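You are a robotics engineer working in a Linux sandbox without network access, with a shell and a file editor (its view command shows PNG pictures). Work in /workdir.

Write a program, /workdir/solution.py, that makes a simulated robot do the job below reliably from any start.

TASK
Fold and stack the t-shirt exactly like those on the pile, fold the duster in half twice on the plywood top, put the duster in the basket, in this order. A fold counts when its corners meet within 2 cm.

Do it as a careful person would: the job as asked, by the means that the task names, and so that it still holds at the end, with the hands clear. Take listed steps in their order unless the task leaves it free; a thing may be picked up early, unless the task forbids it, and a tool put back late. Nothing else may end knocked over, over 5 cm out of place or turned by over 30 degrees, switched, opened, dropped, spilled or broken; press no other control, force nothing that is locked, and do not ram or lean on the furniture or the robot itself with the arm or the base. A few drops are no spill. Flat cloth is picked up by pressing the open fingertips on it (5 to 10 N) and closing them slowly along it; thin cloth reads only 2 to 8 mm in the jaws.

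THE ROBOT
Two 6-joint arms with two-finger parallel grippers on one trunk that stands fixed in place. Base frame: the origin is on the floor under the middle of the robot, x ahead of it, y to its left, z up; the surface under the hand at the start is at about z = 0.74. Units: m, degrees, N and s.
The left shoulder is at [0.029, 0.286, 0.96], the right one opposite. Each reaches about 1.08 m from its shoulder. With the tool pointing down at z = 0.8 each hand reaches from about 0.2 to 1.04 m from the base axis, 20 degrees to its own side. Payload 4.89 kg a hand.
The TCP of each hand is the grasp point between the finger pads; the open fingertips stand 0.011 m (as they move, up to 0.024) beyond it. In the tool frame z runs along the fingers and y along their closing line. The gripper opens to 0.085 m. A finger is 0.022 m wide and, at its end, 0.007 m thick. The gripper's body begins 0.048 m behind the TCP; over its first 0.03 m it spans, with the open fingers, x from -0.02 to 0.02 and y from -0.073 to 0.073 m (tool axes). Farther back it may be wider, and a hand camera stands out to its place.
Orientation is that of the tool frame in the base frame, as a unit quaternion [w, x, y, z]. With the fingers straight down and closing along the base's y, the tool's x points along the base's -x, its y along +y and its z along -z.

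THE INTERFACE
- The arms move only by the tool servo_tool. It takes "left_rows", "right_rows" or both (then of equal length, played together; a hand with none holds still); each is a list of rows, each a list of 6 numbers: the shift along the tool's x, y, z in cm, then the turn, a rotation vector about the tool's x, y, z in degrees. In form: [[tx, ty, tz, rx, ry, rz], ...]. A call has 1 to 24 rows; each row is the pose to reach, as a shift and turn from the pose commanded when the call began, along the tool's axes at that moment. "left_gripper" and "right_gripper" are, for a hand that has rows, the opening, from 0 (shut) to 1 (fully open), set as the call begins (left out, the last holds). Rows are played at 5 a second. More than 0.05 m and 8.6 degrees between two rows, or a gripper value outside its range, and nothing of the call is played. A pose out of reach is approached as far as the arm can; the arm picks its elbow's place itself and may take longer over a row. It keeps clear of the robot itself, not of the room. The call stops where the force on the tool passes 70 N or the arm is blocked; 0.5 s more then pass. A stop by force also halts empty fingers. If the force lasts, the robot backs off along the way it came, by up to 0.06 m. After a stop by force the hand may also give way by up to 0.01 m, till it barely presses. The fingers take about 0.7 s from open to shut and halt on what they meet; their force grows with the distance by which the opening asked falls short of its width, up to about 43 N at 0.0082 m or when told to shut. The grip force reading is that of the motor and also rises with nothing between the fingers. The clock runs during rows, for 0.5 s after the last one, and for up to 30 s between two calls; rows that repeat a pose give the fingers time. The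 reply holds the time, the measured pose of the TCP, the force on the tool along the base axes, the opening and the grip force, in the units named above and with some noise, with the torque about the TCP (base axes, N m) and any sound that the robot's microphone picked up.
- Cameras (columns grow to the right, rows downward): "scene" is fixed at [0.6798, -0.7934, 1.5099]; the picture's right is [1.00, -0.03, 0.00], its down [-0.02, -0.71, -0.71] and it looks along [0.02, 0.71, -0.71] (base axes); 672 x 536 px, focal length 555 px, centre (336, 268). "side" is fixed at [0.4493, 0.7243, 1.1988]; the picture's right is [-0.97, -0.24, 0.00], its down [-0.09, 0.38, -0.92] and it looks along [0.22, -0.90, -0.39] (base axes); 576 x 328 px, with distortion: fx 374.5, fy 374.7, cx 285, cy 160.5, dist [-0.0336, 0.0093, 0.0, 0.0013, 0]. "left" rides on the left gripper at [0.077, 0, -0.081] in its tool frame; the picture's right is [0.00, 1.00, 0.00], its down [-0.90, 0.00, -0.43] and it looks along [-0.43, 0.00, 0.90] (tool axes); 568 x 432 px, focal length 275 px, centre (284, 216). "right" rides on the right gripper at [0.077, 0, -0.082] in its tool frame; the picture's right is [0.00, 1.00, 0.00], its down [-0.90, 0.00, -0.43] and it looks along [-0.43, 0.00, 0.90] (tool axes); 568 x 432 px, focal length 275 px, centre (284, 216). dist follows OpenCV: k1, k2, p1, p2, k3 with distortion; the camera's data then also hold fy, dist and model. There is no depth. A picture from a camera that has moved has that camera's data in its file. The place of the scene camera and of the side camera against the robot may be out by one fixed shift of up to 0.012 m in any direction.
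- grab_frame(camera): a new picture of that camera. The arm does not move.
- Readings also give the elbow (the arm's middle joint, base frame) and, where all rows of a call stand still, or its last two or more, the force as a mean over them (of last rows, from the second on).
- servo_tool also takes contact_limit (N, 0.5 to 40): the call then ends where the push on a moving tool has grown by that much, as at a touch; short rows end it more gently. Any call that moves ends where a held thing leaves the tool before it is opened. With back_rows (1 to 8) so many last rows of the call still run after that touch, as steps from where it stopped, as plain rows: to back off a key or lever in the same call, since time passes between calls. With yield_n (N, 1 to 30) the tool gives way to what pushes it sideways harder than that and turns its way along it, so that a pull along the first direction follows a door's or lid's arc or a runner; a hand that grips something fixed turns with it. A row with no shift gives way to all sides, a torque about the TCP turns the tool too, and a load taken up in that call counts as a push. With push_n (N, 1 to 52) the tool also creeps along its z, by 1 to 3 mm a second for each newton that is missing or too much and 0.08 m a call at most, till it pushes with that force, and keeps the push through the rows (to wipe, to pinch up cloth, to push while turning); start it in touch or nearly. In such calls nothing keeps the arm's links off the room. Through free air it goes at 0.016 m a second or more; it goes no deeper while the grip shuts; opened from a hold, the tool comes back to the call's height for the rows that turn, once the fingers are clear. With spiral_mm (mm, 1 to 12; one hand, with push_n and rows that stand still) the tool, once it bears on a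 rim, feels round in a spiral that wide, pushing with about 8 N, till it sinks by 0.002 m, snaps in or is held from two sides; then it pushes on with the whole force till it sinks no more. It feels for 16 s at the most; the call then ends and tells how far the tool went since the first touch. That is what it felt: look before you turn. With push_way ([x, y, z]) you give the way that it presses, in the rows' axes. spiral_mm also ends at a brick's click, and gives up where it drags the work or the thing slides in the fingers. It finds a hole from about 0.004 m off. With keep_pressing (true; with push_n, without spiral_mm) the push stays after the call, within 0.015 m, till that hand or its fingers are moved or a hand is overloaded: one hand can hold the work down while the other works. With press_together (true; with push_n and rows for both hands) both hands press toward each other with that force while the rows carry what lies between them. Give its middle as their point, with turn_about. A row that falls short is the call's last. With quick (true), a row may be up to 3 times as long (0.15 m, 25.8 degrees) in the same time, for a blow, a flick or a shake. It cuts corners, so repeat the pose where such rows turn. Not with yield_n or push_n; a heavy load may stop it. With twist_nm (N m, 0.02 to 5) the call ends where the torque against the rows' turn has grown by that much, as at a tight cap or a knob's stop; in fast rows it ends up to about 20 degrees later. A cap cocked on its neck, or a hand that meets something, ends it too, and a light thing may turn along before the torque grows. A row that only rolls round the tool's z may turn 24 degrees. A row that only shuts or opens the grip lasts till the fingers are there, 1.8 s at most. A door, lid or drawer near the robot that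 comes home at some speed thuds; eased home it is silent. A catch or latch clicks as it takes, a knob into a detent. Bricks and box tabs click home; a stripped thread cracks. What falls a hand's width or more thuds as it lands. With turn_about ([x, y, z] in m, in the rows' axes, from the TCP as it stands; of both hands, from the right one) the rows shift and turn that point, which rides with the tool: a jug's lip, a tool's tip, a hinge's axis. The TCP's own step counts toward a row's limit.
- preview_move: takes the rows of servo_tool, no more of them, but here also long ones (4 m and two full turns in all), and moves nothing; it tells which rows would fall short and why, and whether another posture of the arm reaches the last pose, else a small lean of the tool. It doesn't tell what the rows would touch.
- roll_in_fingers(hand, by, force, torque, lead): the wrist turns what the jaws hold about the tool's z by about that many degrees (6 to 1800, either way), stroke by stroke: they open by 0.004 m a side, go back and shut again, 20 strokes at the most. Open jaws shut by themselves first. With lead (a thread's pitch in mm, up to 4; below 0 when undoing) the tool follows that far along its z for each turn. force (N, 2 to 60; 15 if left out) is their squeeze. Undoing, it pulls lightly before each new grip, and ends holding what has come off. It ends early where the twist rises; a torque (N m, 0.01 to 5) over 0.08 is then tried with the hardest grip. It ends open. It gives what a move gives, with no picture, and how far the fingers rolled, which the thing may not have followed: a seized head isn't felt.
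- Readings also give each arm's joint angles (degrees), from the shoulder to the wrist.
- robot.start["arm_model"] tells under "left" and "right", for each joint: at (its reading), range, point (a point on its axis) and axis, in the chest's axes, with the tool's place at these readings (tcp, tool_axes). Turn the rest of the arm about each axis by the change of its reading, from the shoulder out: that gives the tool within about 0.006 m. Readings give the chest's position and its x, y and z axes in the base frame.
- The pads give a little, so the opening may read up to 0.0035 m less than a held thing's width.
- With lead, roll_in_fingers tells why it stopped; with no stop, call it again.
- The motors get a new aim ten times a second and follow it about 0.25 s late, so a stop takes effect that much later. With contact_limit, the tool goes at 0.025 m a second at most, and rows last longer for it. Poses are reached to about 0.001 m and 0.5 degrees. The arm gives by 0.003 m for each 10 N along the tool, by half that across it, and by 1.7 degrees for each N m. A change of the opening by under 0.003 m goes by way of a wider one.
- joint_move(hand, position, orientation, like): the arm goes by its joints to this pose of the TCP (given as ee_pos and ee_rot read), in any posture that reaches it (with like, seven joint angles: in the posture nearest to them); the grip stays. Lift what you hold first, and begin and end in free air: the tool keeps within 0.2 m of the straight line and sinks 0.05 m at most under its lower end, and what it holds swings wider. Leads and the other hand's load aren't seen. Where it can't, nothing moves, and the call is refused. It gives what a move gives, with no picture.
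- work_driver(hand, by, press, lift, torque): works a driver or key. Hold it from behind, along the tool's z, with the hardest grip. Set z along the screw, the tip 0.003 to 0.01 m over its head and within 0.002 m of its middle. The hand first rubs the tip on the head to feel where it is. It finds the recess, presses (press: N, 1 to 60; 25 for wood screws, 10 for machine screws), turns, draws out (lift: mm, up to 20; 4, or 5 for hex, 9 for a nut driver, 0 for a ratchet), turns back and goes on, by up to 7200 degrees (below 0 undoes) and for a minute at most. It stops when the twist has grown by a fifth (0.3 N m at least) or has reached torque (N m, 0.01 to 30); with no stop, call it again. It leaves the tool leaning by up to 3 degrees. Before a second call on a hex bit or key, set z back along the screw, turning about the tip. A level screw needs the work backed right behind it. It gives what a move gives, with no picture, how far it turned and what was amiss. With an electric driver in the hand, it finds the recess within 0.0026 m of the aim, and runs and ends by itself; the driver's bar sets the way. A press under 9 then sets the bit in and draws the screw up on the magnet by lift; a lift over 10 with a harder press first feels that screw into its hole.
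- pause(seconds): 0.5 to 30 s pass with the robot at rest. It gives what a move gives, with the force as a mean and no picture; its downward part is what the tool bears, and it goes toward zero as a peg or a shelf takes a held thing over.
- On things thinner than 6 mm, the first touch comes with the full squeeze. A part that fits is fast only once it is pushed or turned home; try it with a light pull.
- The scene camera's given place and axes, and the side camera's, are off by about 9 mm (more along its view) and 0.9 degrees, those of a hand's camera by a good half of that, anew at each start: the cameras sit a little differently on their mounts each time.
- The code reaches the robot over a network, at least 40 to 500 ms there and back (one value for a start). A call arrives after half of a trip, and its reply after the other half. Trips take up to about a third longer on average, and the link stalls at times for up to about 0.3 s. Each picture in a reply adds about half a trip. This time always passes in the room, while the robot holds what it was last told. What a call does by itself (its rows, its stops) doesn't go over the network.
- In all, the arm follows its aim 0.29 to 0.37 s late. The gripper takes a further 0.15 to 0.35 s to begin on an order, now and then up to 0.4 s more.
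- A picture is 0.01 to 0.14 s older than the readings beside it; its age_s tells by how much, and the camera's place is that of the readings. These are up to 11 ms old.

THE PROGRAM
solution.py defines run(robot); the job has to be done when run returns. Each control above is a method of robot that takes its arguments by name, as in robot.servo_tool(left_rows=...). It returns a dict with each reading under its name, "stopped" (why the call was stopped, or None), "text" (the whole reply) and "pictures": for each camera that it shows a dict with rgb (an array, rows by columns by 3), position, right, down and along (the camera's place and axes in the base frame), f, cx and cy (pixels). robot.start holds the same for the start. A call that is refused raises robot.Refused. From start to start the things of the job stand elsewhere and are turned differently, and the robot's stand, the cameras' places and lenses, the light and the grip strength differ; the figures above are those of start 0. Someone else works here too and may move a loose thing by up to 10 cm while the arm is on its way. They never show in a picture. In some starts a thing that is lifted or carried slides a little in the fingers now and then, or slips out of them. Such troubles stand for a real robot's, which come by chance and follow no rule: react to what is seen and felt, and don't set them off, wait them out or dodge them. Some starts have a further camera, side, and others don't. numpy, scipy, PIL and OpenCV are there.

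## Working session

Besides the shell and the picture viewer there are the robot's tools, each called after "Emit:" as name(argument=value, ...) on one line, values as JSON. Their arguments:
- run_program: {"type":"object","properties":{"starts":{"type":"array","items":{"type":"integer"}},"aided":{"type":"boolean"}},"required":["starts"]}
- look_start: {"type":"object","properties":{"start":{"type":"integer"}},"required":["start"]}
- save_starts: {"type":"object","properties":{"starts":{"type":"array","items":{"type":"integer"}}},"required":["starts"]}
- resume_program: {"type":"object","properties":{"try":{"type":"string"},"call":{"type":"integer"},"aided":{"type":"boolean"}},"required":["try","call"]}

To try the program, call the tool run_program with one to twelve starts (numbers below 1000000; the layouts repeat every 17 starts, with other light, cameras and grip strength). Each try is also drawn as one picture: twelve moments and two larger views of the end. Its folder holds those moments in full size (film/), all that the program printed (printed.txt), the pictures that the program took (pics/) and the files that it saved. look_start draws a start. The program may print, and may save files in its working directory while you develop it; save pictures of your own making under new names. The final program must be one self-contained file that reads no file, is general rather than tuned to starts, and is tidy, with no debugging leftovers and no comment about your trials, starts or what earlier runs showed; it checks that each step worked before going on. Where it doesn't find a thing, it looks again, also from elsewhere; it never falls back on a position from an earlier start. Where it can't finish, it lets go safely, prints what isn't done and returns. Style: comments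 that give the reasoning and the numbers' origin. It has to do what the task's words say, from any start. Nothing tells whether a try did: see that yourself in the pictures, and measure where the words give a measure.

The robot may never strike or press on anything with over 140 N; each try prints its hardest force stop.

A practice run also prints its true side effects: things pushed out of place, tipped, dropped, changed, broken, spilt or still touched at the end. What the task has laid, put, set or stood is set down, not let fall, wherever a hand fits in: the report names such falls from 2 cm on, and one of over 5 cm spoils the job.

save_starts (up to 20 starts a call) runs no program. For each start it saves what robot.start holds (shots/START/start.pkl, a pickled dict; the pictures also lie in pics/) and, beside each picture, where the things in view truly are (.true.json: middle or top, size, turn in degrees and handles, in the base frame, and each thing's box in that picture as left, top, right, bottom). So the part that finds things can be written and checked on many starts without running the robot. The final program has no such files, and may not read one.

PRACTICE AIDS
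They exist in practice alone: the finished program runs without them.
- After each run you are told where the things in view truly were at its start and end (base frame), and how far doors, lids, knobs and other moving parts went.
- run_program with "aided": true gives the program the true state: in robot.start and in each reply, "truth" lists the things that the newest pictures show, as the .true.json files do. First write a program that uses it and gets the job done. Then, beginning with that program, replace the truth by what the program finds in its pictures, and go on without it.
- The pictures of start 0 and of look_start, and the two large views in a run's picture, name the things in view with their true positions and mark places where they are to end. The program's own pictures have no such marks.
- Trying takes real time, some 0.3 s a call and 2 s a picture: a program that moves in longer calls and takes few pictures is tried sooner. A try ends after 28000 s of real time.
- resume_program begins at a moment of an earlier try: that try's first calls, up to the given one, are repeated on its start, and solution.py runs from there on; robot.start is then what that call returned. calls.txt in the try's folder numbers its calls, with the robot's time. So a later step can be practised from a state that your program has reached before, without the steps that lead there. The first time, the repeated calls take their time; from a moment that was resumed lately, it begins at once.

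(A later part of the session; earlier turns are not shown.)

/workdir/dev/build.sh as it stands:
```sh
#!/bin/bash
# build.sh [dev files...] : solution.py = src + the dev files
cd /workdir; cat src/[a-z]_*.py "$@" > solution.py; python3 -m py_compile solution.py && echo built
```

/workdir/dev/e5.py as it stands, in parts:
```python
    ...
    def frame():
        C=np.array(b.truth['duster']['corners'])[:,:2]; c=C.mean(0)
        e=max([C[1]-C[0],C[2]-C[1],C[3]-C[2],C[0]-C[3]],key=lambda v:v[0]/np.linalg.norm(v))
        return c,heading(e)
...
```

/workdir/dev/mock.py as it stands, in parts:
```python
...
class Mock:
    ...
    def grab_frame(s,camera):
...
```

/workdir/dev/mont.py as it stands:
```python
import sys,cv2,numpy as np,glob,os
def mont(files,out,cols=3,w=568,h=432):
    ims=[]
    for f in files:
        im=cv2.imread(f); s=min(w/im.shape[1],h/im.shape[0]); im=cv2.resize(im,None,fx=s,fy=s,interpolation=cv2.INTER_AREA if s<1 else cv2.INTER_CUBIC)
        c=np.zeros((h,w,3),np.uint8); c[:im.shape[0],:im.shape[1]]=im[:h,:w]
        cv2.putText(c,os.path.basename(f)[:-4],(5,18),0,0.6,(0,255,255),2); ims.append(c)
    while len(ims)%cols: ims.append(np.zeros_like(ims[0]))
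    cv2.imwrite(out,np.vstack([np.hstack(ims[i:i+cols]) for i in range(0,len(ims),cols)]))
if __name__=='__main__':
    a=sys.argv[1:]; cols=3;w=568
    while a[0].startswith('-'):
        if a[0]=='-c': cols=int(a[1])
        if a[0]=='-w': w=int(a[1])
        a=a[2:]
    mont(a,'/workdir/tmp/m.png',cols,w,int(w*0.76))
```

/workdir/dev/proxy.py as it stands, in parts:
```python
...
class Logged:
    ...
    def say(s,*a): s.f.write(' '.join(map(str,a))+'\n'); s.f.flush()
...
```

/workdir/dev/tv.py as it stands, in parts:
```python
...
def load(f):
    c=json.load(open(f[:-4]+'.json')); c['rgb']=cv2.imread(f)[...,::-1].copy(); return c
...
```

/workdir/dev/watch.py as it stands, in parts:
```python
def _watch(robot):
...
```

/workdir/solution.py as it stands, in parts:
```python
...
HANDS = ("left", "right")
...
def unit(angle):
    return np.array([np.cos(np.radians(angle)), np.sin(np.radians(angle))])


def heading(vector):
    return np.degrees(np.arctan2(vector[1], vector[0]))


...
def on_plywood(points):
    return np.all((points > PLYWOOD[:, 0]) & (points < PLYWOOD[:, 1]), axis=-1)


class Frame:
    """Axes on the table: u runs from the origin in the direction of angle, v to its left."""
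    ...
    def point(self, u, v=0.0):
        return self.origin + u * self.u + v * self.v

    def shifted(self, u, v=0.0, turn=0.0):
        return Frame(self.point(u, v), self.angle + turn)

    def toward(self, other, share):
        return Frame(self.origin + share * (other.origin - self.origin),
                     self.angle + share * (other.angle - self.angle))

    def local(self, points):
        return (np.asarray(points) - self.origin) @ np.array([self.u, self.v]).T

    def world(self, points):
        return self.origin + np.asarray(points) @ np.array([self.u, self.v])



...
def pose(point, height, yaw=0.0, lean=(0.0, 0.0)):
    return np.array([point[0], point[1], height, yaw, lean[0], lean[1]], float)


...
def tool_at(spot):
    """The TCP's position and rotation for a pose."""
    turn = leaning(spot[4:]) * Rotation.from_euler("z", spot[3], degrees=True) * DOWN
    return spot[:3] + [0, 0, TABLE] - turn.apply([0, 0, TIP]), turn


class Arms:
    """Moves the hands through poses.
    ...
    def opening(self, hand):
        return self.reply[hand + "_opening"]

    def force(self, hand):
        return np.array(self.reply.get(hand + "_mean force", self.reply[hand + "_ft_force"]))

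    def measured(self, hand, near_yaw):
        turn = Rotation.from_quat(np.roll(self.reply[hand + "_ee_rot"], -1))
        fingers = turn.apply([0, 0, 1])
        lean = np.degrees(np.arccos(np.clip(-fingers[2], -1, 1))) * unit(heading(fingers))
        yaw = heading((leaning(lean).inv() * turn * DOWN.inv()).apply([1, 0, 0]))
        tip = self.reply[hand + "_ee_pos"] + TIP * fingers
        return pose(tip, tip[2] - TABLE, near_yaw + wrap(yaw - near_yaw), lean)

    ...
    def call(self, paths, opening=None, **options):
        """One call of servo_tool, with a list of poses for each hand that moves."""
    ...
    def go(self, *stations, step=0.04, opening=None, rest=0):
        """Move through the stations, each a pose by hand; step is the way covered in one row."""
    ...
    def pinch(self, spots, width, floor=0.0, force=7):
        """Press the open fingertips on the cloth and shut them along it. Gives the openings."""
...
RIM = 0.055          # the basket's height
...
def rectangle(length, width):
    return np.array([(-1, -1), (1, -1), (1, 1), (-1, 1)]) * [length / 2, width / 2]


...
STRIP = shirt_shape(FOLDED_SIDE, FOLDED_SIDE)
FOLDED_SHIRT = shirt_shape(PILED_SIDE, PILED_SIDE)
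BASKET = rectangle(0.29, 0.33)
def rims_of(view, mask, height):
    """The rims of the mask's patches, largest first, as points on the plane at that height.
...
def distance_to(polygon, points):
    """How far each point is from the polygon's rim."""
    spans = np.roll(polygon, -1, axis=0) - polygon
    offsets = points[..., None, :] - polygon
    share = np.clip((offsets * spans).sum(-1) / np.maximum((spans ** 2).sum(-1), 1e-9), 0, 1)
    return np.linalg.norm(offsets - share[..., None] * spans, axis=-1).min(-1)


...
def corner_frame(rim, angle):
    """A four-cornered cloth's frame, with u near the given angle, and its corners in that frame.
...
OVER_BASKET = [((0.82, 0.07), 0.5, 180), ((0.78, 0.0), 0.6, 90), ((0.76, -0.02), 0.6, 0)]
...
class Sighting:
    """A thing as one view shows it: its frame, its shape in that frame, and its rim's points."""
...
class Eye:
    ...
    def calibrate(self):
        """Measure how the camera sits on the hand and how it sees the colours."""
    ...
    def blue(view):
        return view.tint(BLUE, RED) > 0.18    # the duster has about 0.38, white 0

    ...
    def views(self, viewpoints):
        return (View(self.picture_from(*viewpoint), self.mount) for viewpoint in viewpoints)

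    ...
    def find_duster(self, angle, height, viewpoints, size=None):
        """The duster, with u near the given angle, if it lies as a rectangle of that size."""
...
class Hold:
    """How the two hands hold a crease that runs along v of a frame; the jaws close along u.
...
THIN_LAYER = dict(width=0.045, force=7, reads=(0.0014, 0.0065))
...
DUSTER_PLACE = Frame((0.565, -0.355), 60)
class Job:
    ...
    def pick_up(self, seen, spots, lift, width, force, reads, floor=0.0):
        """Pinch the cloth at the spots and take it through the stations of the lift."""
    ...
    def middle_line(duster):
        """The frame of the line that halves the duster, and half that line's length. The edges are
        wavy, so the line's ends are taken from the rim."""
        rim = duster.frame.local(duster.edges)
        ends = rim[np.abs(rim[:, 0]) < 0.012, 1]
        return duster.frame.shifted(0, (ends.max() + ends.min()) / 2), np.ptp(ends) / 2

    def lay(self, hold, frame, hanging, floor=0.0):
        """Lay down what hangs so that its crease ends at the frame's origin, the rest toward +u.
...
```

View /workdir/tmp/m.png

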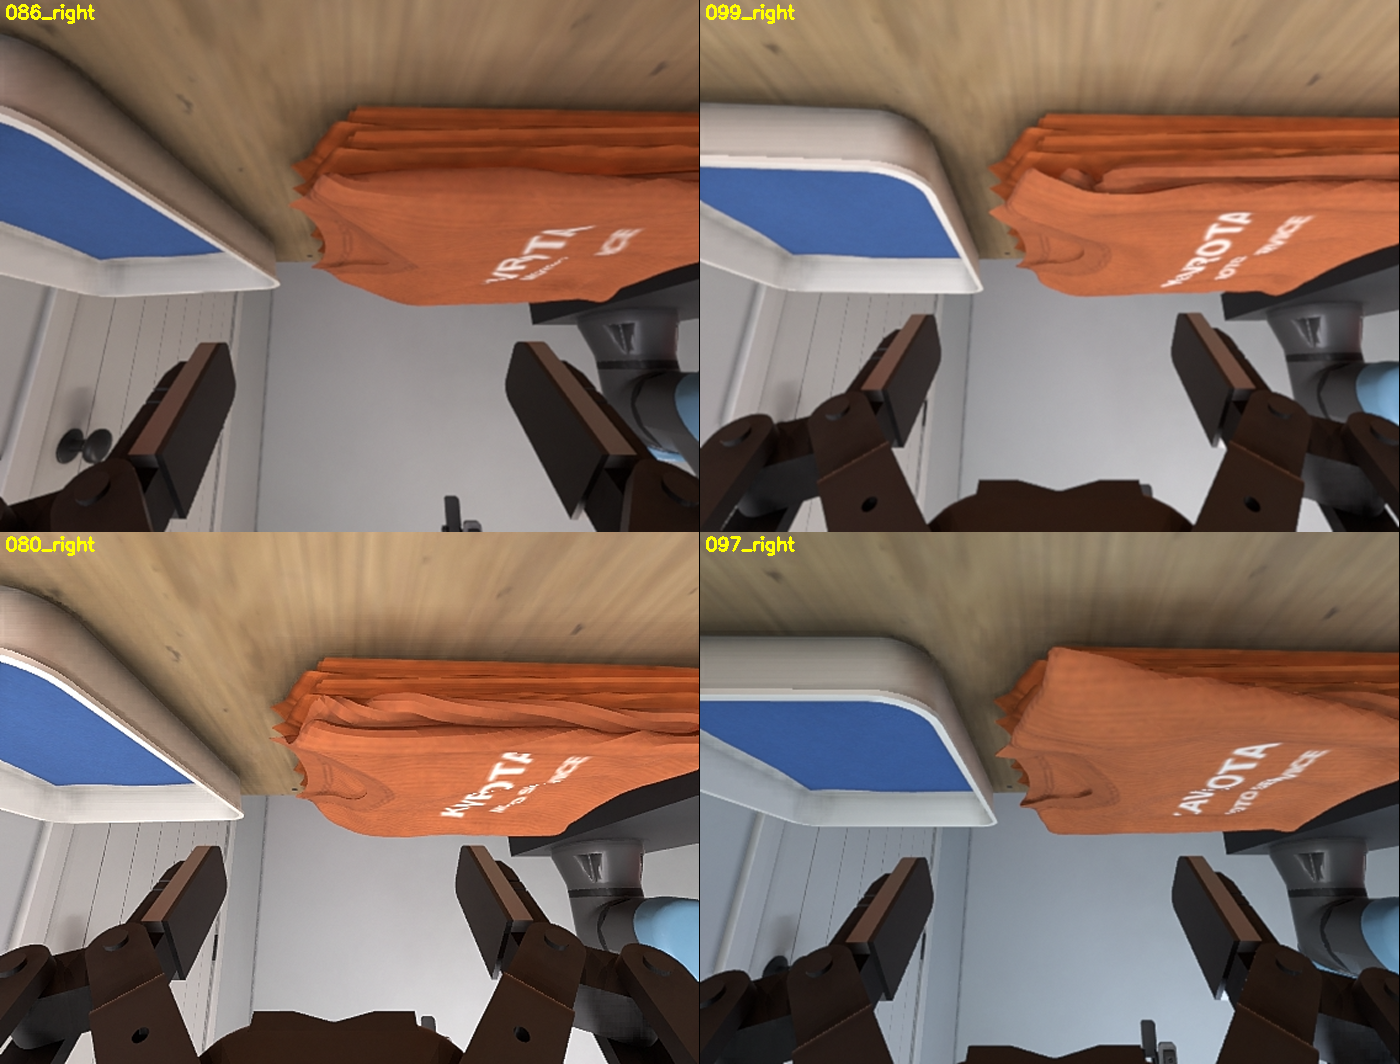

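View /workdir/tmp/a.png

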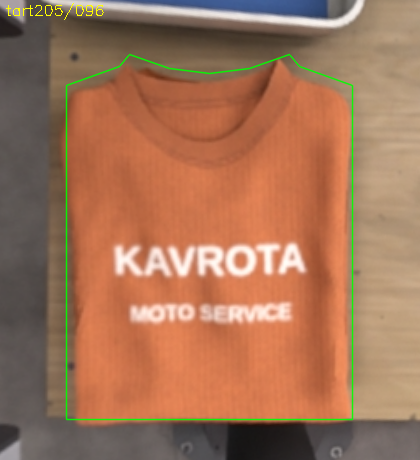

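```bash
cd /workdir && python3 dev/mont.py -c 3 -w 560 runs/016_start204/pics/107_right.png runs/016_start205/pics/119_right.png runs/016_start206/pics/101_right.png runs/016_start205/pics/135_right.png runs/016_start206/pics/125_right.png runs/016_start207/pics/133_right.png runs/016_start205/pics/137_right.png runs/016_start206/pics/127_right.png runs/016_start207/pics/136_right.png; sed -n 85,101p runs/016_start204/log.txt | cut -c1-200; cat dev/e6.py
```

```text
   find_duster: [0.835, 0.082] 10.6 size [0.247, 0.283] worst [0.003, 0.008, 0.01]
#70 [1597s t=170.7] fold_once/pick_up/go | l [0.638, 0.26, 1.002] F[1.2, -0.5, 0.0] o0.0852 | r [0.805, 0.008, 1.027] F[-0.1, 0.3, -0.1] o0.0847
#71 [1603s t=175.5] fold_once/pick_up/go | l [0.812, 0.205, 0.85] F[0.7, 0.7, 0.0] o0.0852 | r [0.858, -0.031, 0.853] F[-0.2, 0.3, 0.4] o0.0847
#72 picture right
   has_moved: False
#73 [1606s t=177.5] new/pinch/go | l [0.812, 0.205, 0.774] F[0.0, -0.3, -0.1] o0.0452 | r [0.858, -0.032, 0.778] F[0.2, -0.4, 0.6] o0.0447
#74 [1611s t=179.1] pick_up/new/pinch push | l [0.813, 0.204, 0.767] F[0.0, -0.1, 9.7] o0.0452 | r [0.857, -0.033, 0.767] F[-1.1, -1.2, 9.4] o0.0453
#75 [1617s t=181.1] pick_up/new/pinch push | l [0.812, 0.204, 0.769] F[0.8, -0.9, 7.9] o0.0224 | r [0.857, -0.032, 0.77] F[-0.8, 1.1, 8.0] o0.0222
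#76 [1647s t=187.1] pick_up/new/pinch shut | l [0.813, 0.203, 0.77] F[0.5, -1.2, 6.9] o0.0028 | r [0.857, -0.032, 0.77] F[-0.5, 1.4, 7.5] o0.0021
   pinch: {'left': 0.0028, 'right': 0.0021}
#77 [1663s t=189.5] fold_once/pick_up/go | l [0.782, 0.2, 0.991] F[1.0, -3.4, -0.3] o0.0028 | r [0.828, -0.038, 0.99] F[-0.6, 4.0, -0.6] o0.0021
#78 [1682s t=193.1] step/fold_once/go | l [0.56, -0.119, 0.916] F[3.2, -1.3, -0.2] o0.0028 | r [0.772, -0.24, 0.914] F[-3.1, 2.0, -0.7] o0.0016
#79 [1697s t=196.2] fold_once/lay/go | l [0.454, -0.302, 0.775] F[1.1, -1.0, -0.3] o0.0028 | r [0.664, -0.424, 0.772] F[-1.0, 2.2, 2.4] o0.0016
#80 [1704s t=198.2] lay/let_go/go | l [0.454, -0.302, 0.774] F[-0.6, -0.3, -0.8] o0.028 | r [0.665, -0.424, 0.772] F[-0.9, 0.5, 1.1] o0.0277
#81 [1710s t=200.0] lay/let_go/go | l [0.453, -0.302, 0.892] F[0.8, -0.3, 0.4] o0.028 | r [0.666, -0.424, 0.892] F[-0.2, 0.3, -0.1] o0.0277
#82 [1716s t=204.4] <genexpr>/picture_from/go | l [0.42, 0.33, 1.092] F[0.1, -0.2, -0.1] o0.0853 | r [0.626, -0.248, 0.948] F[-0.6, 0.0, -0.2] o0.0847
#83 picture right


def pair(frame,u,height,half,vee=0.0,tilt=0.0,right_turn=90):
    return {'left':pose(frame.point(u,half),height,frame.angle-90,tilt*frame.u-vee*frame.v),
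            'right':pose(frame.point(u,-half),height,frame.angle+right_turn,tilt*frame.u+vee*frame.v)}
PARK=pose((0.42,0.33),0.33)
def eye_pose(point,height,yaw=0.0,lean=10):
    side=unit(yaw+180); s,c=np.sin(np.radians(lean)),np.cos(np.radians(lean))
    return pose(np.array(point)-(0.077*c-0.105*s)*side,height-0.105*c-0.077*s,yaw,lean*side)
def job(robot):
    A=Arms(robot); n=robot.number; say=robot.say
    def snap(*cs):
        for c in cs:
            try: p=robot.grab_frame(camera=c)['pictures'][c]
            except robot.Refused: pass
        return p
    def shot(point,height,yaw=0.0,lean=10):
        A.go({'right':eye_pose(point,height,yaw,lean),'left':PARK},opening=WIDEST,rest=2,step=0.045); return snap('right')
    P=[shot((0.6,-0.45),0.6,0,15),shot((0.6,-0.45),0.33,-90),shot((0.6,-0.45),0.42,0),shot((0.6,-0.45),0.56,90),shot((0.6,-0.45),0.33,90)]
    mount=find_mount(P,((0.27,1.0),(-1.05,-0.14))); say('mount',np.round(1000*mount,1))
    def outline(view,height):
        E=edge_points(view,view.tint(2,0)>0.15,height); return E[(E[:,0]<1.02)&(E[:,1]<0.28)&(E[:,0]>0.3)]
    def quad(E,angle):
        box=cv2.minAreaRect(E.astype(np.float32)); a=angle+wrap(box[2]-angle,90); L=Frame((0,0),a).local(E)
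        C=np.array([[E[np.argmax(su*L[:,0]+sv*L[:,1])] for sv in(-1,1)] for su in(-1,1)])
        r,l=C.mean(0); F=Frame((r+l)/2,heading(l-r)-90); L=F.local(E); v=L[np.abs(L[:,0])<0.015,1]
        say('   quad',np.round(F.origin,3),round(F.angle,1),np.round(1000*F.local(C.reshape(-1,2))).astype(int).tolist(),'v',np.round([v.min(),v.max()],3))
        return Frame(F.point(0,(v.min()+v.max())/2),F.angle),(v.max()-v.min())/2,L
    # drag the shirt away
    T={t['name']:t for t in robot.start['truth']}; T.update(robot.truth)
    c=np.array(T['orange t-shirt']['centre'][:2]); g=np.array([0.55,-0.74])
    A.go({'right':pose(g,0.15,90)}); A.pinch({'right':pose(g,0,90)},0.04)
    A.holding=set(); A.go({'right':pose(g+[0,-0.05],0.05,90)},{'right':pose((0.5,-1.1),0.1,90)},step=0.045); A.let_go(['right'],0.05,0.2)
    V=dict(in1=0.025,in2=0.02,vee=14,tilt=25,d4='top',drag=0.19)
    V.update({0:dict(),1:dict(d4='edge'),2:dict(d4='soft',tilt=15),3:dict(d4='stay',tilt=10)}[n%4]); say(V)
    view=View(shot((0.80,0.07),0.47,180),mount); F,half,_=quad(outline(view,0.006),0); say('   truth',robot.truth['duster'])
    half-=V['in1']; k=F
    A.go(pair(F,0,0.2,half,right_turn=-90))
    say('   pinch',A.pinch(pair(F,0,0,half,right_turn=-90),0.045,0.004)); half+=0.002
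    A.go(pair(F,0,0.04,half,right_turn=-90),pair(F,-0.03,0.23,half,right_turn=-90),step=0.035); snap('scene','side')
    L=Frame((0.565,-0.355),60); M=Frame((0.70,-0.14),30); d=V['drag']; t=V['tilt']
    A.go(pair(M,0,0.24,half,right_turn=-90),pair(L,d+0.02,0.16,half,right_turn=-90),step=0.035,rest=1); snap('scene','side')
    A.go(pair(L,d-0.03,0.11,half,0,t/3,-90),pair(L,0.05,0.035,half,0,t,-90),pair(L,0,0.012,half,0,t,-90),step=0.025)
    A.let_go(width=0.025)
    view=View(shot(L.point(0.06),0.30,60),mount); F,half,_=quad(outline(view,0.004),-30); say('   truth',robot.truth['duster'])
    half-=V['in2']; vee=V['vee']
    A.go(pair(F,0,0.15,half+0.01,vee))
    say('   pinch',A.pinch(pair(F,0,0,half,vee),0.045,0.002)); half+=0.002
    A.go(pair(F,0.005,0.04,half,vee),pair(F,0.04,0.12,half,vee,t/2),pair(F,0.10,0.145,half,vee,t*0.8),step=0.03); snap('scene','side')
    A.go(pair(F,-0.04,0.04,half,vee,t),pair(F,-0.085,0.014,half,vee,t),step=0.025)
    if V['d4']=='stay':
        A.holding=set(); A.go(dict(A.at),opening=0.025,rest=3); snap('scene','side','left','right'); A.go(dict(A.at),opening=0,rest=3); A.holding=set(HANDS); G=Frame(F.point(-0.085),F.angle)
    else:
        A.let_go(width=0.03)
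        view=View(shot(F.point(-0.02),0.24,60),mount); G,half,Lc=quad(outline(view,0.008),F.angle); say('   truth',robot.truth['duster'])
        shot(G.point(0.07,-0.17),0.14,60,-25); shot(G.point(0.2,-0.06),0.14,-210+360-10,-25)
        u0=np.percentile(Lc[np.abs(Lc[:,1])<half-0.015,0],10); G=Frame(G.point(u0),G.angle); half=min(half-V['in2'],0.046)
        A.go(pair(G,0,0.15,half+0.01,vee))
        if V['d4']=='top': say('   pinch',A.pinch(pair(G,0.028,0,half,vee),0.04,0.008))
        if V['d4']=='edge': say('   pinch',A.pinch(pair(G,0.010,0,half,vee),0.05,0.004))
        if V['d4']=='soft':
            A.go(pair(G,0.005,0.04,half,vee),pair(G,0.005,0.006,half,vee),opening=0.04,step=0.025,rest=1)
            A.go(dict(A.at),opening=0.02); A.go(dict(A.at),opening=0,rest=1); A.holding=set(HANDS)
        snap('scene','side','left','right')
    half+=0.002
    A.go(pair(G,0.02,0.05,half,vee),pair(G,0.09,0.15,half,vee),pair(G,0.12,0.25,half,vee),step=0.03); snap('scene','side')
    K=Frame(k.origin,k.angle)
    A.go(pair(K,0.03,0.25,half,vee,15),pair(K,0.085,0.175,half,vee,25),step=0.035,rest=1); snap('scene','side')
    A.go(pair(K,0.06,0.125,half,vee,25),pair(K,-0.035,0.04,half,vee,20),pair(K,-0.065,0.02,half,vee,15),step=0.025); snap('scene','side')
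    A.let_go(width=0.03,rise=0.15)
    view=View(shot(K.point(-0.02),0.27,180),mount); quad(outline(view,0.012),0); say('   truth',robot.truth['duster'])
    snap('scene','side')
def run(robot):
    robot=Logged(robot)
    try: job(robot)
    except Exception:
        import traceback; robot.say('      !!',traceback.format_exc())
```

View /workdir/tmp/m.png

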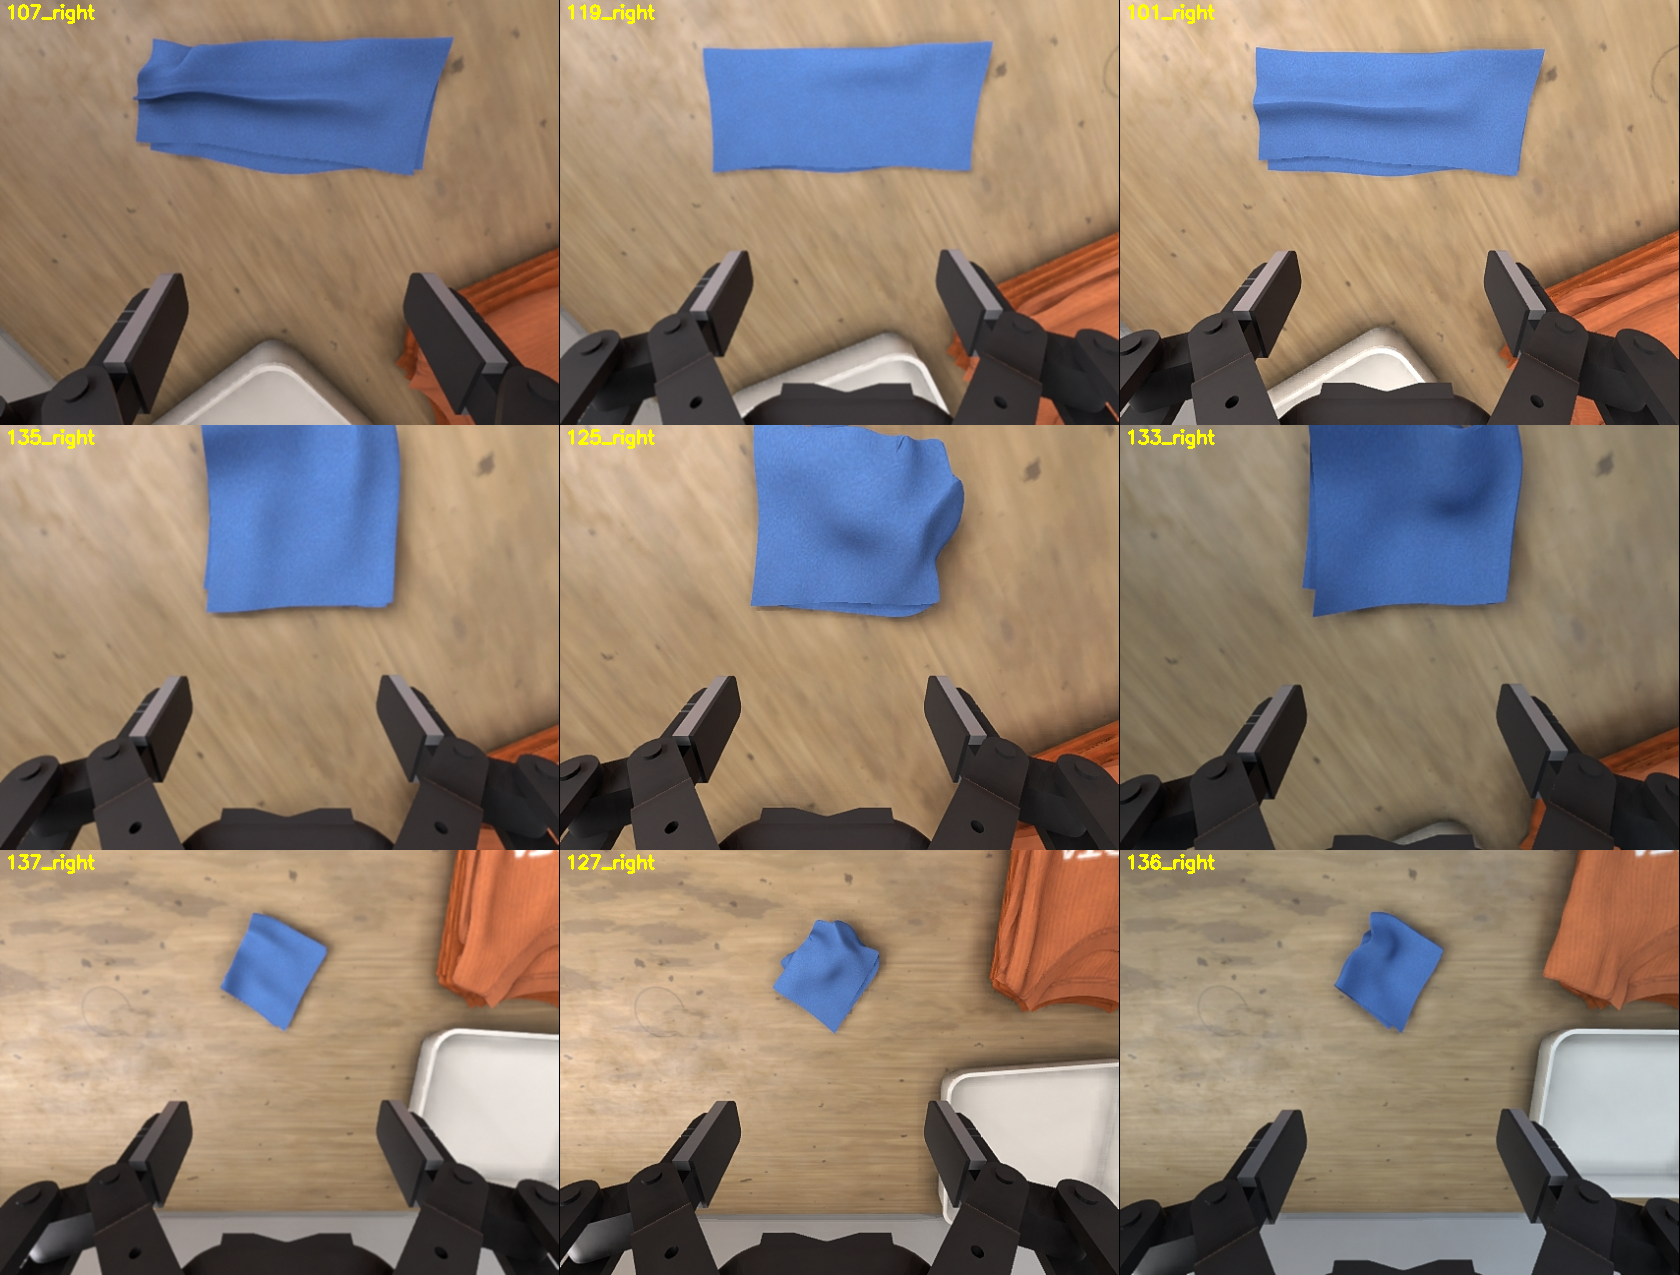

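```bash
cd /workdir && grep -n -A22 'Done: fold the duster twice' runs/016_start205/log.txt | cut -c1-190 | tail -15; for d in runs/012_*; do echo == $d; grep -E "^\{|pinch \{|quad" $d/log.txt | cut -c1-150; done; grep -A14 -E "'soft'" runs/012_*/log.txt | head -0; for d in runs/012_*; do if grep -q -E "soft|stay" $d/log.txt; then echo $d; tail -32 $d/log.txt | grep -v picture | grep '^#' | cut -c1-170; fi; done
```

```text
145-#117 [2160s t=295.9] pick_up/new/pinch push | l [0.517, -0.231, 0.768] F[0.4, 0.0, 1.9] o0.0402 | r [0.476, -0.315, 0.768] F[0.0, -0.4, 0.3] o0.0406
146-#118 [2164s t=297.2] pick_up/new/pinch push | l [0.517, -0.231, 0.768] F[-0.1, 1.2, 3.6] o0.0402 | r [0.476, -0.315, 0.767] F[-0.1, -0.9, 2.5] o0.0406
147-#119 [2171s t=299.1] pick_up/new/pinch push | l [0.518, -0.232, 0.769] F[0.8, -0.7, 3.1] o0.0204 | r [0.476, -0.315, 0.768] F[0.7, -1.1, 2.9] o0.0201
148-#120 [2180s t=300.7] pick_up/new/pinch shut | l [0.517, -0.231, 0.771] F[-0.3, 0.2, 4.7] o0.0114 | r [0.476, -0.315, 0.768] F[0.6, -0.7, 2.3] o0.0002
149-   pinch: {'left': 0.0114, 'right': 0.0002}
150-#121 [2192s t=303.4] pick_up/let_go/go | l [0.517, -0.231, 0.771] F[0.5, -0.1, -0.1] o0.0404 | r [0.476, -0.314, 0.768] F[-0.3, -0.2, 0.7] o0.04
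151-#122 [2197s t=304.7] pick_up/let_go/go | l [0.518, -0.23, 0.794] F[0.7, -0.4, 0.8] o0.0404 | r [0.476, -0.315, 0.793] F[0.2, -0.3, 0.0] o0.04
152-#123 [2200s t=306.3] new/pinch/go | l [0.518, -0.23, 0.778] F[-0.4, -0.4, 0.4] o0.0404 | r [0.476, -0.316, 0.778] F[-0.7, 0.0, -0.7] o0.04
153-#124 [2205s t=308.0] pick_up/new/pinch push | l [0.517, -0.23, 0.768] F[-0.3, 0.4, 2.4] o0.0404 | r [0.476, -0.316, 0.768] F[0.0, -0.8, 0.6] o0.04
154-#125 [2209s t=309.2] pick_up/new/pinch push | l [0.517, -0.23, 0.768] F[0.0, 1.0, 3.8] o0.0404 | r [0.476, -0.315, 0.767] F[0.0, 0.0, 1.1] o0.04
155-#126 [2214s t=310.5] pick_up/new/pinch push | l [0.518, -0.23, 0.768] F[-1.3, 0.9, 3.2] o0.0404 | r [0.476, -0.315, 0.767] F[0.3, -0.7, 3.0] o0.04
156-#127 [2220s t=311.9] pick_up/new/pinch push | l [0.518, -0.23, 0.768] F[-1.4, 1.0, 2.8] o0.0404 | r [0.476, -0.315, 0.767] F[-1.5, 0.5, 2.6] o0.04
157-#128 [2229s t=313.8] pick_up/new/pinch push | l [0.518, -0.231, 0.77] F[0.8, -0.6, 3.9] o0.0202 | r [0.476, -0.315, 0.769] F[1.3, -1.0, 3.7] o0.0206
158-#129 [2238s t=315.6] pick_up/new/pinch shut | l [0.518, -0.23, 0.769] F[0.9, -0.6, 2.3] o0.0 | r [0.476, -0.315, 0.768] F[-0.2, 0.1, 3.6] o0.0
159-   pinch: {'left': 0.0, 'right': 0.0}
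== runs/012_start1
{'in1': 0.025, 'in2': 0.02, 'vee': 14, 'tilt': 25, 'd4': 'edge', 'drag': 0.19}
   quad [0.805 0.099] -5.0 [[-125, -140], [-126, 144], [125, -143], [126, 140]] v [-0.143  0.149]
   pinch {'left': 0.0029, 'right': 0.0025}
   quad [ 0.584 -0.32 ] -32.9 [[-142, -69], [-143, 55], [142, -54], [143, 68]] v [-0.06   0.065]
   pinch {'left': 0.0072, 'right': 0.0043}
   quad [ 0.559 -0.301] -33.8 [[-69, -64], [-71, 62], [69, -64], [71, 66]] v [-0.066  0.059]
   pinch {'left': 0.0114, 'right': 0.0102}
   quad [0.782 0.096] -4.8 [[-66, -53], [-65, 63], [66, -91], [65, 81]] v [-0.069  0.071]
== runs/012_start15
{'in1': 0.025, 'in2': 0.02, 'vee': 14, 'tilt': 10, 'd4': 'stay', 'drag': 0.19}
   quad [0.789 0.096] -0.7 [[-125, -142], [-126, 145], [125, -142], [126, 140]] v [-0.143  0.151]
   pinch {'left': 0.0022, 'right': 0.0028}
   quad [ 0.584 -0.324] -34.1 [[-146, -71], [-144, 55], [146, -49], [144, 65]] v [-0.056  0.07 ]
   pinch {'left': 0.0032, 'right': 0.0064}
   quad [0.777 0.092] -4.0 [[-62, -56], [-72, 62], [62, -66], [72, 60]] v [-0.064  0.062]
== runs/012_start6
{'in1': 0.025, 'in2': 0.02, 'vee': 14, 'tilt': 15, 'd4': 'soft', 'drag': 0.19}
   quad [0.819 0.066] -3.0 [[-124, -141], [-126, 144], [124, -144], [126, 141]] v [-0.143  0.15 ]
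   pinch {'left': 0.0032, 'right': 0.0028}
   quad [ 0.581 -0.32 ] -34.0 [[-144, -72], [-143, 54], [144, -53], [143, 71]] v [-0.06   0.065]
   pinch {'left': 0.0064, 'right': 0.0067}
   quad [ 0.554 -0.301] -37.2 [[-66, -64], [-70, 63], [66, -67], [70, 69]] v [-0.067  0.061]
   quad [0.812 0.074] -1.7 [[-72, -66], [-70, 59], [72, -56], [70, 63]] v [-0.068  0.057]
== runs/012_start8
{'in1': 0.025, 'in2': 0.02, 'vee': 14, 'tilt': 25, 'd4': 'top', 'drag': 0.19}
   quad [0.855 0.064] 2.8 [[-125, -142], [-124, 145], [125, -144], [124, 141]] v [-0.143  0.15 ]
   pinch {'left': 0.0024, 'right': 0.0028}
   quad [ 0.585 -0.32 ] -33.0 [[-144, -72], [-143, 53], [144, -51], [143, 70]] v [-0.061  0.064]
   pinch {'left': 0.0067, 'right': 0.0036}
   quad [ 0.557 -0.3  ] -33.7 [[-67, -64], [-70, 62], [67, -66], [70, 68]] v [-0.066  0.06 ]
   pinch {'left': 0.0027, 'right': 0.0083}
   quad [0.839 0.042] -7.5 [[-62, -49], [-77, 73], [62, -77], [77, 53]] v [-0.066  0.121]
runs/012_start15
#40 [482s t=98.3] pinch/go | l [0.615, -0.278, 0.776] F[0.2, 0.2, -0.6] o0.045 | r [0.56, -0.359, 0.777] F[-0.2, -0.5, 0.4] o0.0447
#41 [486s t=99.8] pinch push | l [0.615, -0.28, 0.765] F[0.0, 1.8, 8.5] o0.0459 | r [0.562, -0.357, 0.765] F[-1.5, -0.7, 7.4] o0.0452
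#42 [495s t=101.9] pinch push | l [0.615, -0.281, 0.767] F[0.0, -0.4, 8.4] o0.0229 | r [0.562, -0.357, 0.767] F[-3.9, 1.1, 11.0] o0.0225
#43 [520s t=107.9] pinch shut | l [0.615, -0.281, 0.768] F[-1.9, 1.2, 8.7] o0.0032 | r [0.562, -0.358, 0.768] F[-3.7, 0.1, 16.7] o0.0064
#44 [537s t=110.8] go | l [0.693, -0.328, 0.906] F[-1.6, -2.3, -0.8] o0.0032 | r [0.64, -0.416, 0.91] F[1.2, 2.5, 0.4] o0.0022
#47 [555s t=114.1] go | l [0.542, -0.228, 0.776] F[-0.4, -2.9, 1.9] o0.0032 | r [0.486, -0.312, 0.782] F[2.6, 1.3, 5.3] o0.0022
#48 [565s t=117.2] go | l [0.542, -0.227, 0.776] F[-1.3, 0.7, -0.1] o0.0251 | r [0.486, -0.311, 0.783] F[0.5, 0.0, -0.7] o0.0253
#53 [581s t=120.2] go | l [0.542, -0.227, 0.776] F[0.4, 0.9, 2.1] o0.0037 | r [0.486, -0.311, 0.783] F[-0.5, -0.2, -0.3] o0.0024
#54 [596s t=123.2] go | l [0.643, -0.292, 1.011] F[-1.2, -2.3, -0.3] o0.0037 | r [0.587, -0.382, 1.016] F[0.5, 1.7, 0.2] o0.0024
#57 [619s t=128.1] go | l [0.865, 0.151, 0.934] F[0.2, -1.5, -1.4] o0.0037 | r [0.863, 0.046, 0.94] F[-0.3, -0.2, 0.1] o0.002
#60 [636s t=131.2] go | l [0.718, 0.152, 0.781] F[0.3, -1.0, 0.1] o0.0037 | r [0.716, 0.047, 0.786] F[-0.8, 0.7, -0.1] o0.002
#63 [647s t=133.4] let_go/go | l [0.718, 0.152, 0.781] F[0.2, -0.3, 0.7] o0.0295 | r [0.716, 0.048, 0.786] F[0.8, -0.4, -0.3] o0.0303
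#64 [651s t=135.3] let_go/go | l [0.718, 0.154, 0.93] F[0.5, -0.4, -0.3] o0.0295 | r [0.716, 0.048, 0.935] F[-0.1, 0.4, -0.2] o0.0303
#65 [655s t=139.3] shot/go | l [0.419, 0.329, 1.092] F[0.5, 0.1, 0.5] o0.0853 | r [0.707, 0.1, 0.92] F[0.4, 0.4, -0.2] o0.0851
runs/012_start6
#52 [654s t=120.3] shot/go | l [0.42, 0.331, 1.092] F[-0.1, 0.1, 0.2] o0.0851 | r [0.556, -0.39, 0.839] F[-0.1, 0.1, 0.4] o0.0853
#54 [659s t=124.4] shot/go | l [0.42, 0.332, 1.092] F[0.0, 0.7, 0.4] o0.0851 | r [0.595, -0.405, 0.84] F[0.4, 0.4, -0.2] o0.0853
#56 [664s t=129.4] go | l [0.529, -0.212, 0.911] F[-0.4, 0.0, 0.2] o0.0851 | r [0.459, -0.307, 0.915] F[0.3, 0.4, 0.6] o0.0853
#57 [669s t=131.8] go | l [0.529, -0.223, 0.768] F[-0.4, -0.9, 4.0] o0.04 | r [0.467, -0.301, 0.769] F[0.1, 0.1, 0.3] o0.0405
#58 [675s t=133.5] go | l [0.53, -0.224, 0.77] F[2.2, -1.8, 6.4] o0.0182 | r [0.467, -0.301, 0.77] F[0.6, 0.2, 0.8] o0.0195
#59 [683s t=135.5] go | l [0.529, -0.223, 0.769] F[0.0, -0.1, 8.0] o0.0062 | r [0.467, -0.301, 0.77] F[1.0, -0.2, 1.2] o0.0041
#64 [702s t=139.4] go | l [0.62, -0.289, 1.011] F[-0.4, -0.8, -0.1] o0.0059 | r [0.559, -0.372, 1.013] F[1.9, 1.1, 0.0] o0.0041
#67 [730s t=144.5] go | l [0.898, 0.116, 0.933] F[0.5, -0.5, 0.5] o0.0056 | r [0.893, 0.015, 0.936] F[0.2, 0.5, -0.4] o0.0041
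#70 [752s t=147.7] go | l [0.753, 0.125, 0.781] F[-0.1, -2.0, 0.9] o0.0056 | r [0.746, 0.023, 0.784] F[1.3, 1.7, -0.4] o0.0041
#73 [768s t=150.2] let_go/go | l [0.753, 0.125, 0.781] F[-1.5, 0.4, -0.6] o0.03 | r [0.746, 0.022, 0.784] F[-0.3, -0.1, 1.0] o0.0299
#74 [773s t=152.2] let_go/go | l [0.753, 0.124, 0.931] F[0.2, 0.6, 0.2] o0.03 | r [0.746, 0.023, 0.933] F[0.7, 0.6, -0.3] o0.0299
#75 [776s t=156.1] shot/go | l [0.422, 0.33, 1.092] F[0.2, 0.1, -0.5] o0.085 | r [0.737, 0.073, 0.917] F[0.1, 0.1, 0.4] o0.0851
```

```bash
cd /workdir && cat > dev/e7.py <<'EOF'

# duster-only experiment: first fold with snapshots, then repeated crease regrasps
def drag_away(A):
    g=np.array([0.55,-0.74])
    A.go({'right':pose(g,0.15,90)}); A.pinch({'right':pose(g,0,90)},0.04)
    A.holding=set(); A.go({'right':pose(g+[0,-0.05],0.05,90)},{'right':pose((0.5,-1.1),0.1,90)},step=0.045); A.let_go(0.05,['right'],0.2)
def experiment(robot):
    J=Job(robot); A=J.arms; E=J.eye; n=robot.number; say=robot.say
    def snap(*cs):
        for c in cs:
            try: robot.grab_frame(camera=c)
            except robot.Refused: pass
    E.calibrate(); drag_away(A)
    def quad(angle,at,d=0.3):
        V=next(E.views([(at,d,DUSTER_PLACE.angle)])); rim=[r for r,w in rims_of(V,E.blue(V),0.006) if on_plywood(r.mean(0))][0]
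        F,C=corner_frame(rim,angle); S=Sighting(V,E.blue,0.006,F,rectangle(*(2*np.abs(C).mean(0))),rim)
        say('   quad',np.round(F.origin,3),round(F.angle,1),np.round(1000*C).astype(int).tolist(),'worst',round(distance_to(S.shape,F.local(rim)).max(),3)); return S
    sp,far={0:(0.002,1.25),1:(-0.001,1.25),2:(0.002,1.8),3:(-0.001,1.8)}[n%4]; say('spread',sp,'far',far)
    D=E.find_duster(0,0.006,OVER_BASKET); line,half=J.middle_line(D); hg=D.shape[:,0].max()
    H=Hold(half-0.025,sp,turns=(-90,-90)); clear=hg+RIM+0.05
    J.pick_up(D,H.at(line),[H.at(line,0,0.04),H.at(line,-0.03,clear)],floor=0.004,**THIN_LAYER)
    L=DUSTER_PLACE; start=L.shifted((far+0.4)*hg)
    A.go(H.at(line.toward(start,0.75),0,clear),H.at(start,0,hg+0.03),step=0.035,rest=1); snap('scene','right')
    for st in ((far*hg,0.9*hg,12),((far+0.35)/2*hg,0.59*hg,18),(0.35*hg,0.28*hg,25),(0,0.013,25)):
        A.go(H.at(L,*st),step=0.025); snap('scene','right')
    A.let_go(0.028)
    S=quad(-30,L.point(0.06))
    line,half=J.middle_line(S); hg=S.shape[:,0].max(); H=Hold(half-0.02,sp-0.002,vee=(14,14))
    A.go(H.at(line,0,0.15),H.at(line,0,0.08),opening=0.05)
    todo=H.at(line)
    for i in range(3):
        o=A.pinch(todo,0.05,0.002); todo={h:todo[h] for h in todo if not (0.005 if h=='left' else 0.0024)<o[h]<0.0095}
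        if not todo or i==2: break
        A.let_go(0.05,list(todo),0.025)
    A.go(H.at(line,0.005,0.04),H.at(line,0.04,0.83*hg,12),H.at(line,0.1,hg,12),step=0.035); snap('scene')
    J.lay(H,line.shifted(0.1-1.3*hg),hg); say('   held',A.opening('left'),A.opening('right'))
    home=line.shifted(0.1-1.3*hg)
    def regrasp(S,stages,force):
        """stages: (inner finger's u, opening, lean)"""
        hg,width=np.ptp(S.shape,axis=0); H=Hold(width/2-0.02,0,vee=(14,14)); rim=S.frame.local(S.edges)
        l,r=(S.frame.point(rim[np.abs(rim[:,1]-v)<0.008,0].min(),v) for v in (H.half,-H.half)); C=Frame((l+r)/2,heading(l-r)-90)
        def at(u,w,t,up=0.0):
            c,s=unit(t); h=max(0.007*s+w/2*s,0.005-w/2*s)+0.003-max(0,w-0.02)*0.1
            return H.at(C,u-w/2*c,h+up,t)
        u,w,t=stages[0]
        A.go(at(u,w,t,0.13),at(u,w,t,0.012),opening=w,rest=2); snap('left','right')
        for h in HANDS: A.at[h]=np.r_[A.measured(h,0)[:3],A.at[h][3:]]
        for rows in (4,3,3):
            A.call({h:[p]*rows for h,p in at(u,w,t,0.002).items()},push_n=force)
            if all(A.force(h)[2]>0.7*force for h in HANDS): break
        last=at(u,w,t,0.002)
        def sync():
            for h in HANDS:
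                f=tool_at(A.at[h])[1].apply([0,0,1]); d=(A.measured(h,0)[:3]-A.at[h][:3]-0.0003*A.force(h))@f; A.at[h]=A.at[h]+np.r_[d*f,0,0,0]
        sync(); snap('left','right')
        for u,w,t in stages[1:]:
            new=at(u,w,t,0.002)
            A.call({h:[A.at[h]+(new[h]-last[h])*k for k in (0.5,1)] for h in HANDS},w,push_n=force); last=new; sync(); snap('left','right')
        say('   REGRASP',stages,force,A.opening('left'),A.opening('right'))
        return H,C,hg
    VAR=[([(0.025,0.035,12),(0.021,0.022,12),(0.016,0.011,12),(0.012,0,12)],5),
         ([(0.022,0.03,15),(0.022,0.021,8),(0.022,0.013,-5),(0.02,0,-15)],5),
         ([(0.028,0.032,25),(0.02,0.022,25),(0.013,0.012,25),(0.006,0,25)],5),
         ([(0.03,0.036,10),(0.02,0.022,15),(0.01,0.011,22),(0.003,0,30)],5)]
    for k in range(4):
        S=quad(-30,home.point(0.07),0.27)
        H,C,hg=regrasp(S,*VAR[(n+k)%4])
        if min(A.opening(h) for h in HANDS)>0.0012:
            A.go(H.at(C,0.02,0.05),H.at(C,0.09,hg),H.at(home,0.19,hg+0.02,10),step=0.035); snap('scene'); say('   hanging',A.opening('left'),A.opening('right'))
            J.lay(H,home,hg)
        else: A.let_go(0.035)
    quad(-30,home.point(0.07),0.27)
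def run(robot):
    robot=Logged(robot); _watch(robot)
    try: experiment(robot)
    except Exception:
        import traceback; robot.say('      !!',traceback.format_exc()[-900:]); print('crashed, see log')
EOF
cat > dev/m8.py <<'EOF'
"""duster experiments through the mock: python3 dev/m8.py start"""
import os,sys,json,glob; sys.path.insert(0,'/workdir/dev'); from mock import *
exec(open('/workdir/solution.py').read())
n=int(sys.argv[1]); os.makedirs(f'/workdir/tmp/mock_start{n}',exist_ok=True); os.chdir(f'/workdir/tmp/mock_start{n}')
find_mount=lambda *a:np.zeros(6)
T={t['name']:t for c in('scene',) for t in json.load(open(f'/workdir/shots/{n}/pics/000_{c}.true.json'))['things']}
k=Frame(T['wash basket']['top'][:2],T['wash basket']['yaw']+90)
W=dict(duster=(k,rectangle(0.254,0.29),0.006)); O=(235,130,80); B=(60,100,190); PILE=Frame((0.25,0.091),0)
def paint(m): return [(PILE.world(FOLDED_SHIRT),0.04,O),(k.world(BASKET),RIM,(200,200,200)),(Frame((0.6,-0.6),90).world(STRIP),0.003,O)]+[(W['duster'][0].world(W['duster'][1]),W['duster'][2],B)]
m=Mock(n,paint); old=Arms.let_go; cnt=[0]
def let_go(A,width,hands=HANDS,rise=0.12):
    l,r=A.at['left'][:2],A.at['right'][:2]; F=Frame((l+r)/2,heading(l-r)-90)
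    if len(hands)==2 and rise>0.05:
        W['duster']=(F.shifted(0.06),rectangle(0.127,0.29),0.006) if np.linalg.norm(l-r)>0.15 else (F.shifted(0.07),rectangle(0.145,0.127),0.006)
    old(A,width,hands,rise)
Arms.let_go=let_go; m.held=lambda h:0.006
run(m); print('time',round(m.t),'calls',m.n)
os.system(r"grep -B1 -A12 'Traceback' log.txt; grep -B1 '!!' log.txt | grep -v '^--' | sed -E 's/ F\[[^]]*\]//g; s/(\.[0-9]{3})[0-9]+/\1/g; s/\.0,/,/g; s/ o0\.[0-9]+//g' | cut -c1-170 | grep -v '^#' | awk '{print $2,$3,$4,$5}' | sort | uniq -c | sort -k3 | head -12")
EOF
dev/build.sh dev/proxy.py dev/watch.py dev/e7.py && python3 dev/m8.py 0 && grep -v '^#' tmp/mock_start0/log.txt | grep -v '!!' | cut -c1-150
```

```text
built
      1 low left: cam z0.801
      1 low right: cam z0.801
time 195 calls 81
   calibrate: ([0.0, 0.0, 0.0, 0.0, 0.0, 0.0], 0.154)
   pinch: {'right': 0.006}
spread 0.002 far 1.25
   find_duster: [0.832, 0.081] 11.0 size [0.254, 0.291] worst [0.0, 0.001, 0.002]
   has_moved: False
   pinch: {'left': 0.006, 'right': 0.006}
   quad [ 0.595 -0.303] -30.0 [[-144, -63], [145, -64], [145, 64], [-145, 63]] worst 0.001
   pinch: {'left': 0.006, 'right': 0.006}
   held 0.028 0.028
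   quad [ 0.579 -0.294] -29.7 [[-72, -64], [72, -63], [72, 64], [-72, 64]] worst 0.002
   REGRASP [(0.025, 0.035, 12), (0.021, 0.022, 12), (0.016, 0.011, 12), (0.012, 0, 12)] 5 0.006 0.006
   hanging 0.006 0.006
   quad [ 0.579 -0.294] -29.7 [[-73, -64], [72, -63], [73, 64], [-72, 63]] worst 0.001
   REGRASP [(0.022, 0.03, 15), (0.022, 0.021, 8), (0.022, 0.013, -5), (0.02, 0, -15)] 5 0.006 0.006
   hanging 0.006 0.006
   quad [ 0.579 -0.294] -29.7 [[-73, -64], [72, -63], [73, 64], [-72, 63]] worst 0.001
   REGRASP [(0.028, 0.032, 25), (0.02, 0.022, 25), (0.013, 0.012, 25), (0.006, 0, 25)] 5 0.006 0.006
   hanging 0.006 0.006
   quad [ 0.579 -0.294] -29.9 [[-73, -64], [72, -63], [73, 63], [-72, 63]] worst 0.001
   REGRASP [(0.03, 0.036, 10), (0.02, 0.022, 15), (0.01, 0.011, 22), (0.003, 0, 30)] 5 0.006 0.006
   hanging 0.006 0.006
   quad [ 0.579 -0.294] -29.7 [[-73, -64], [72, -63], [73, 64], [-72, 63]] worst 0.001
   PRINT time 195 calls 81
```

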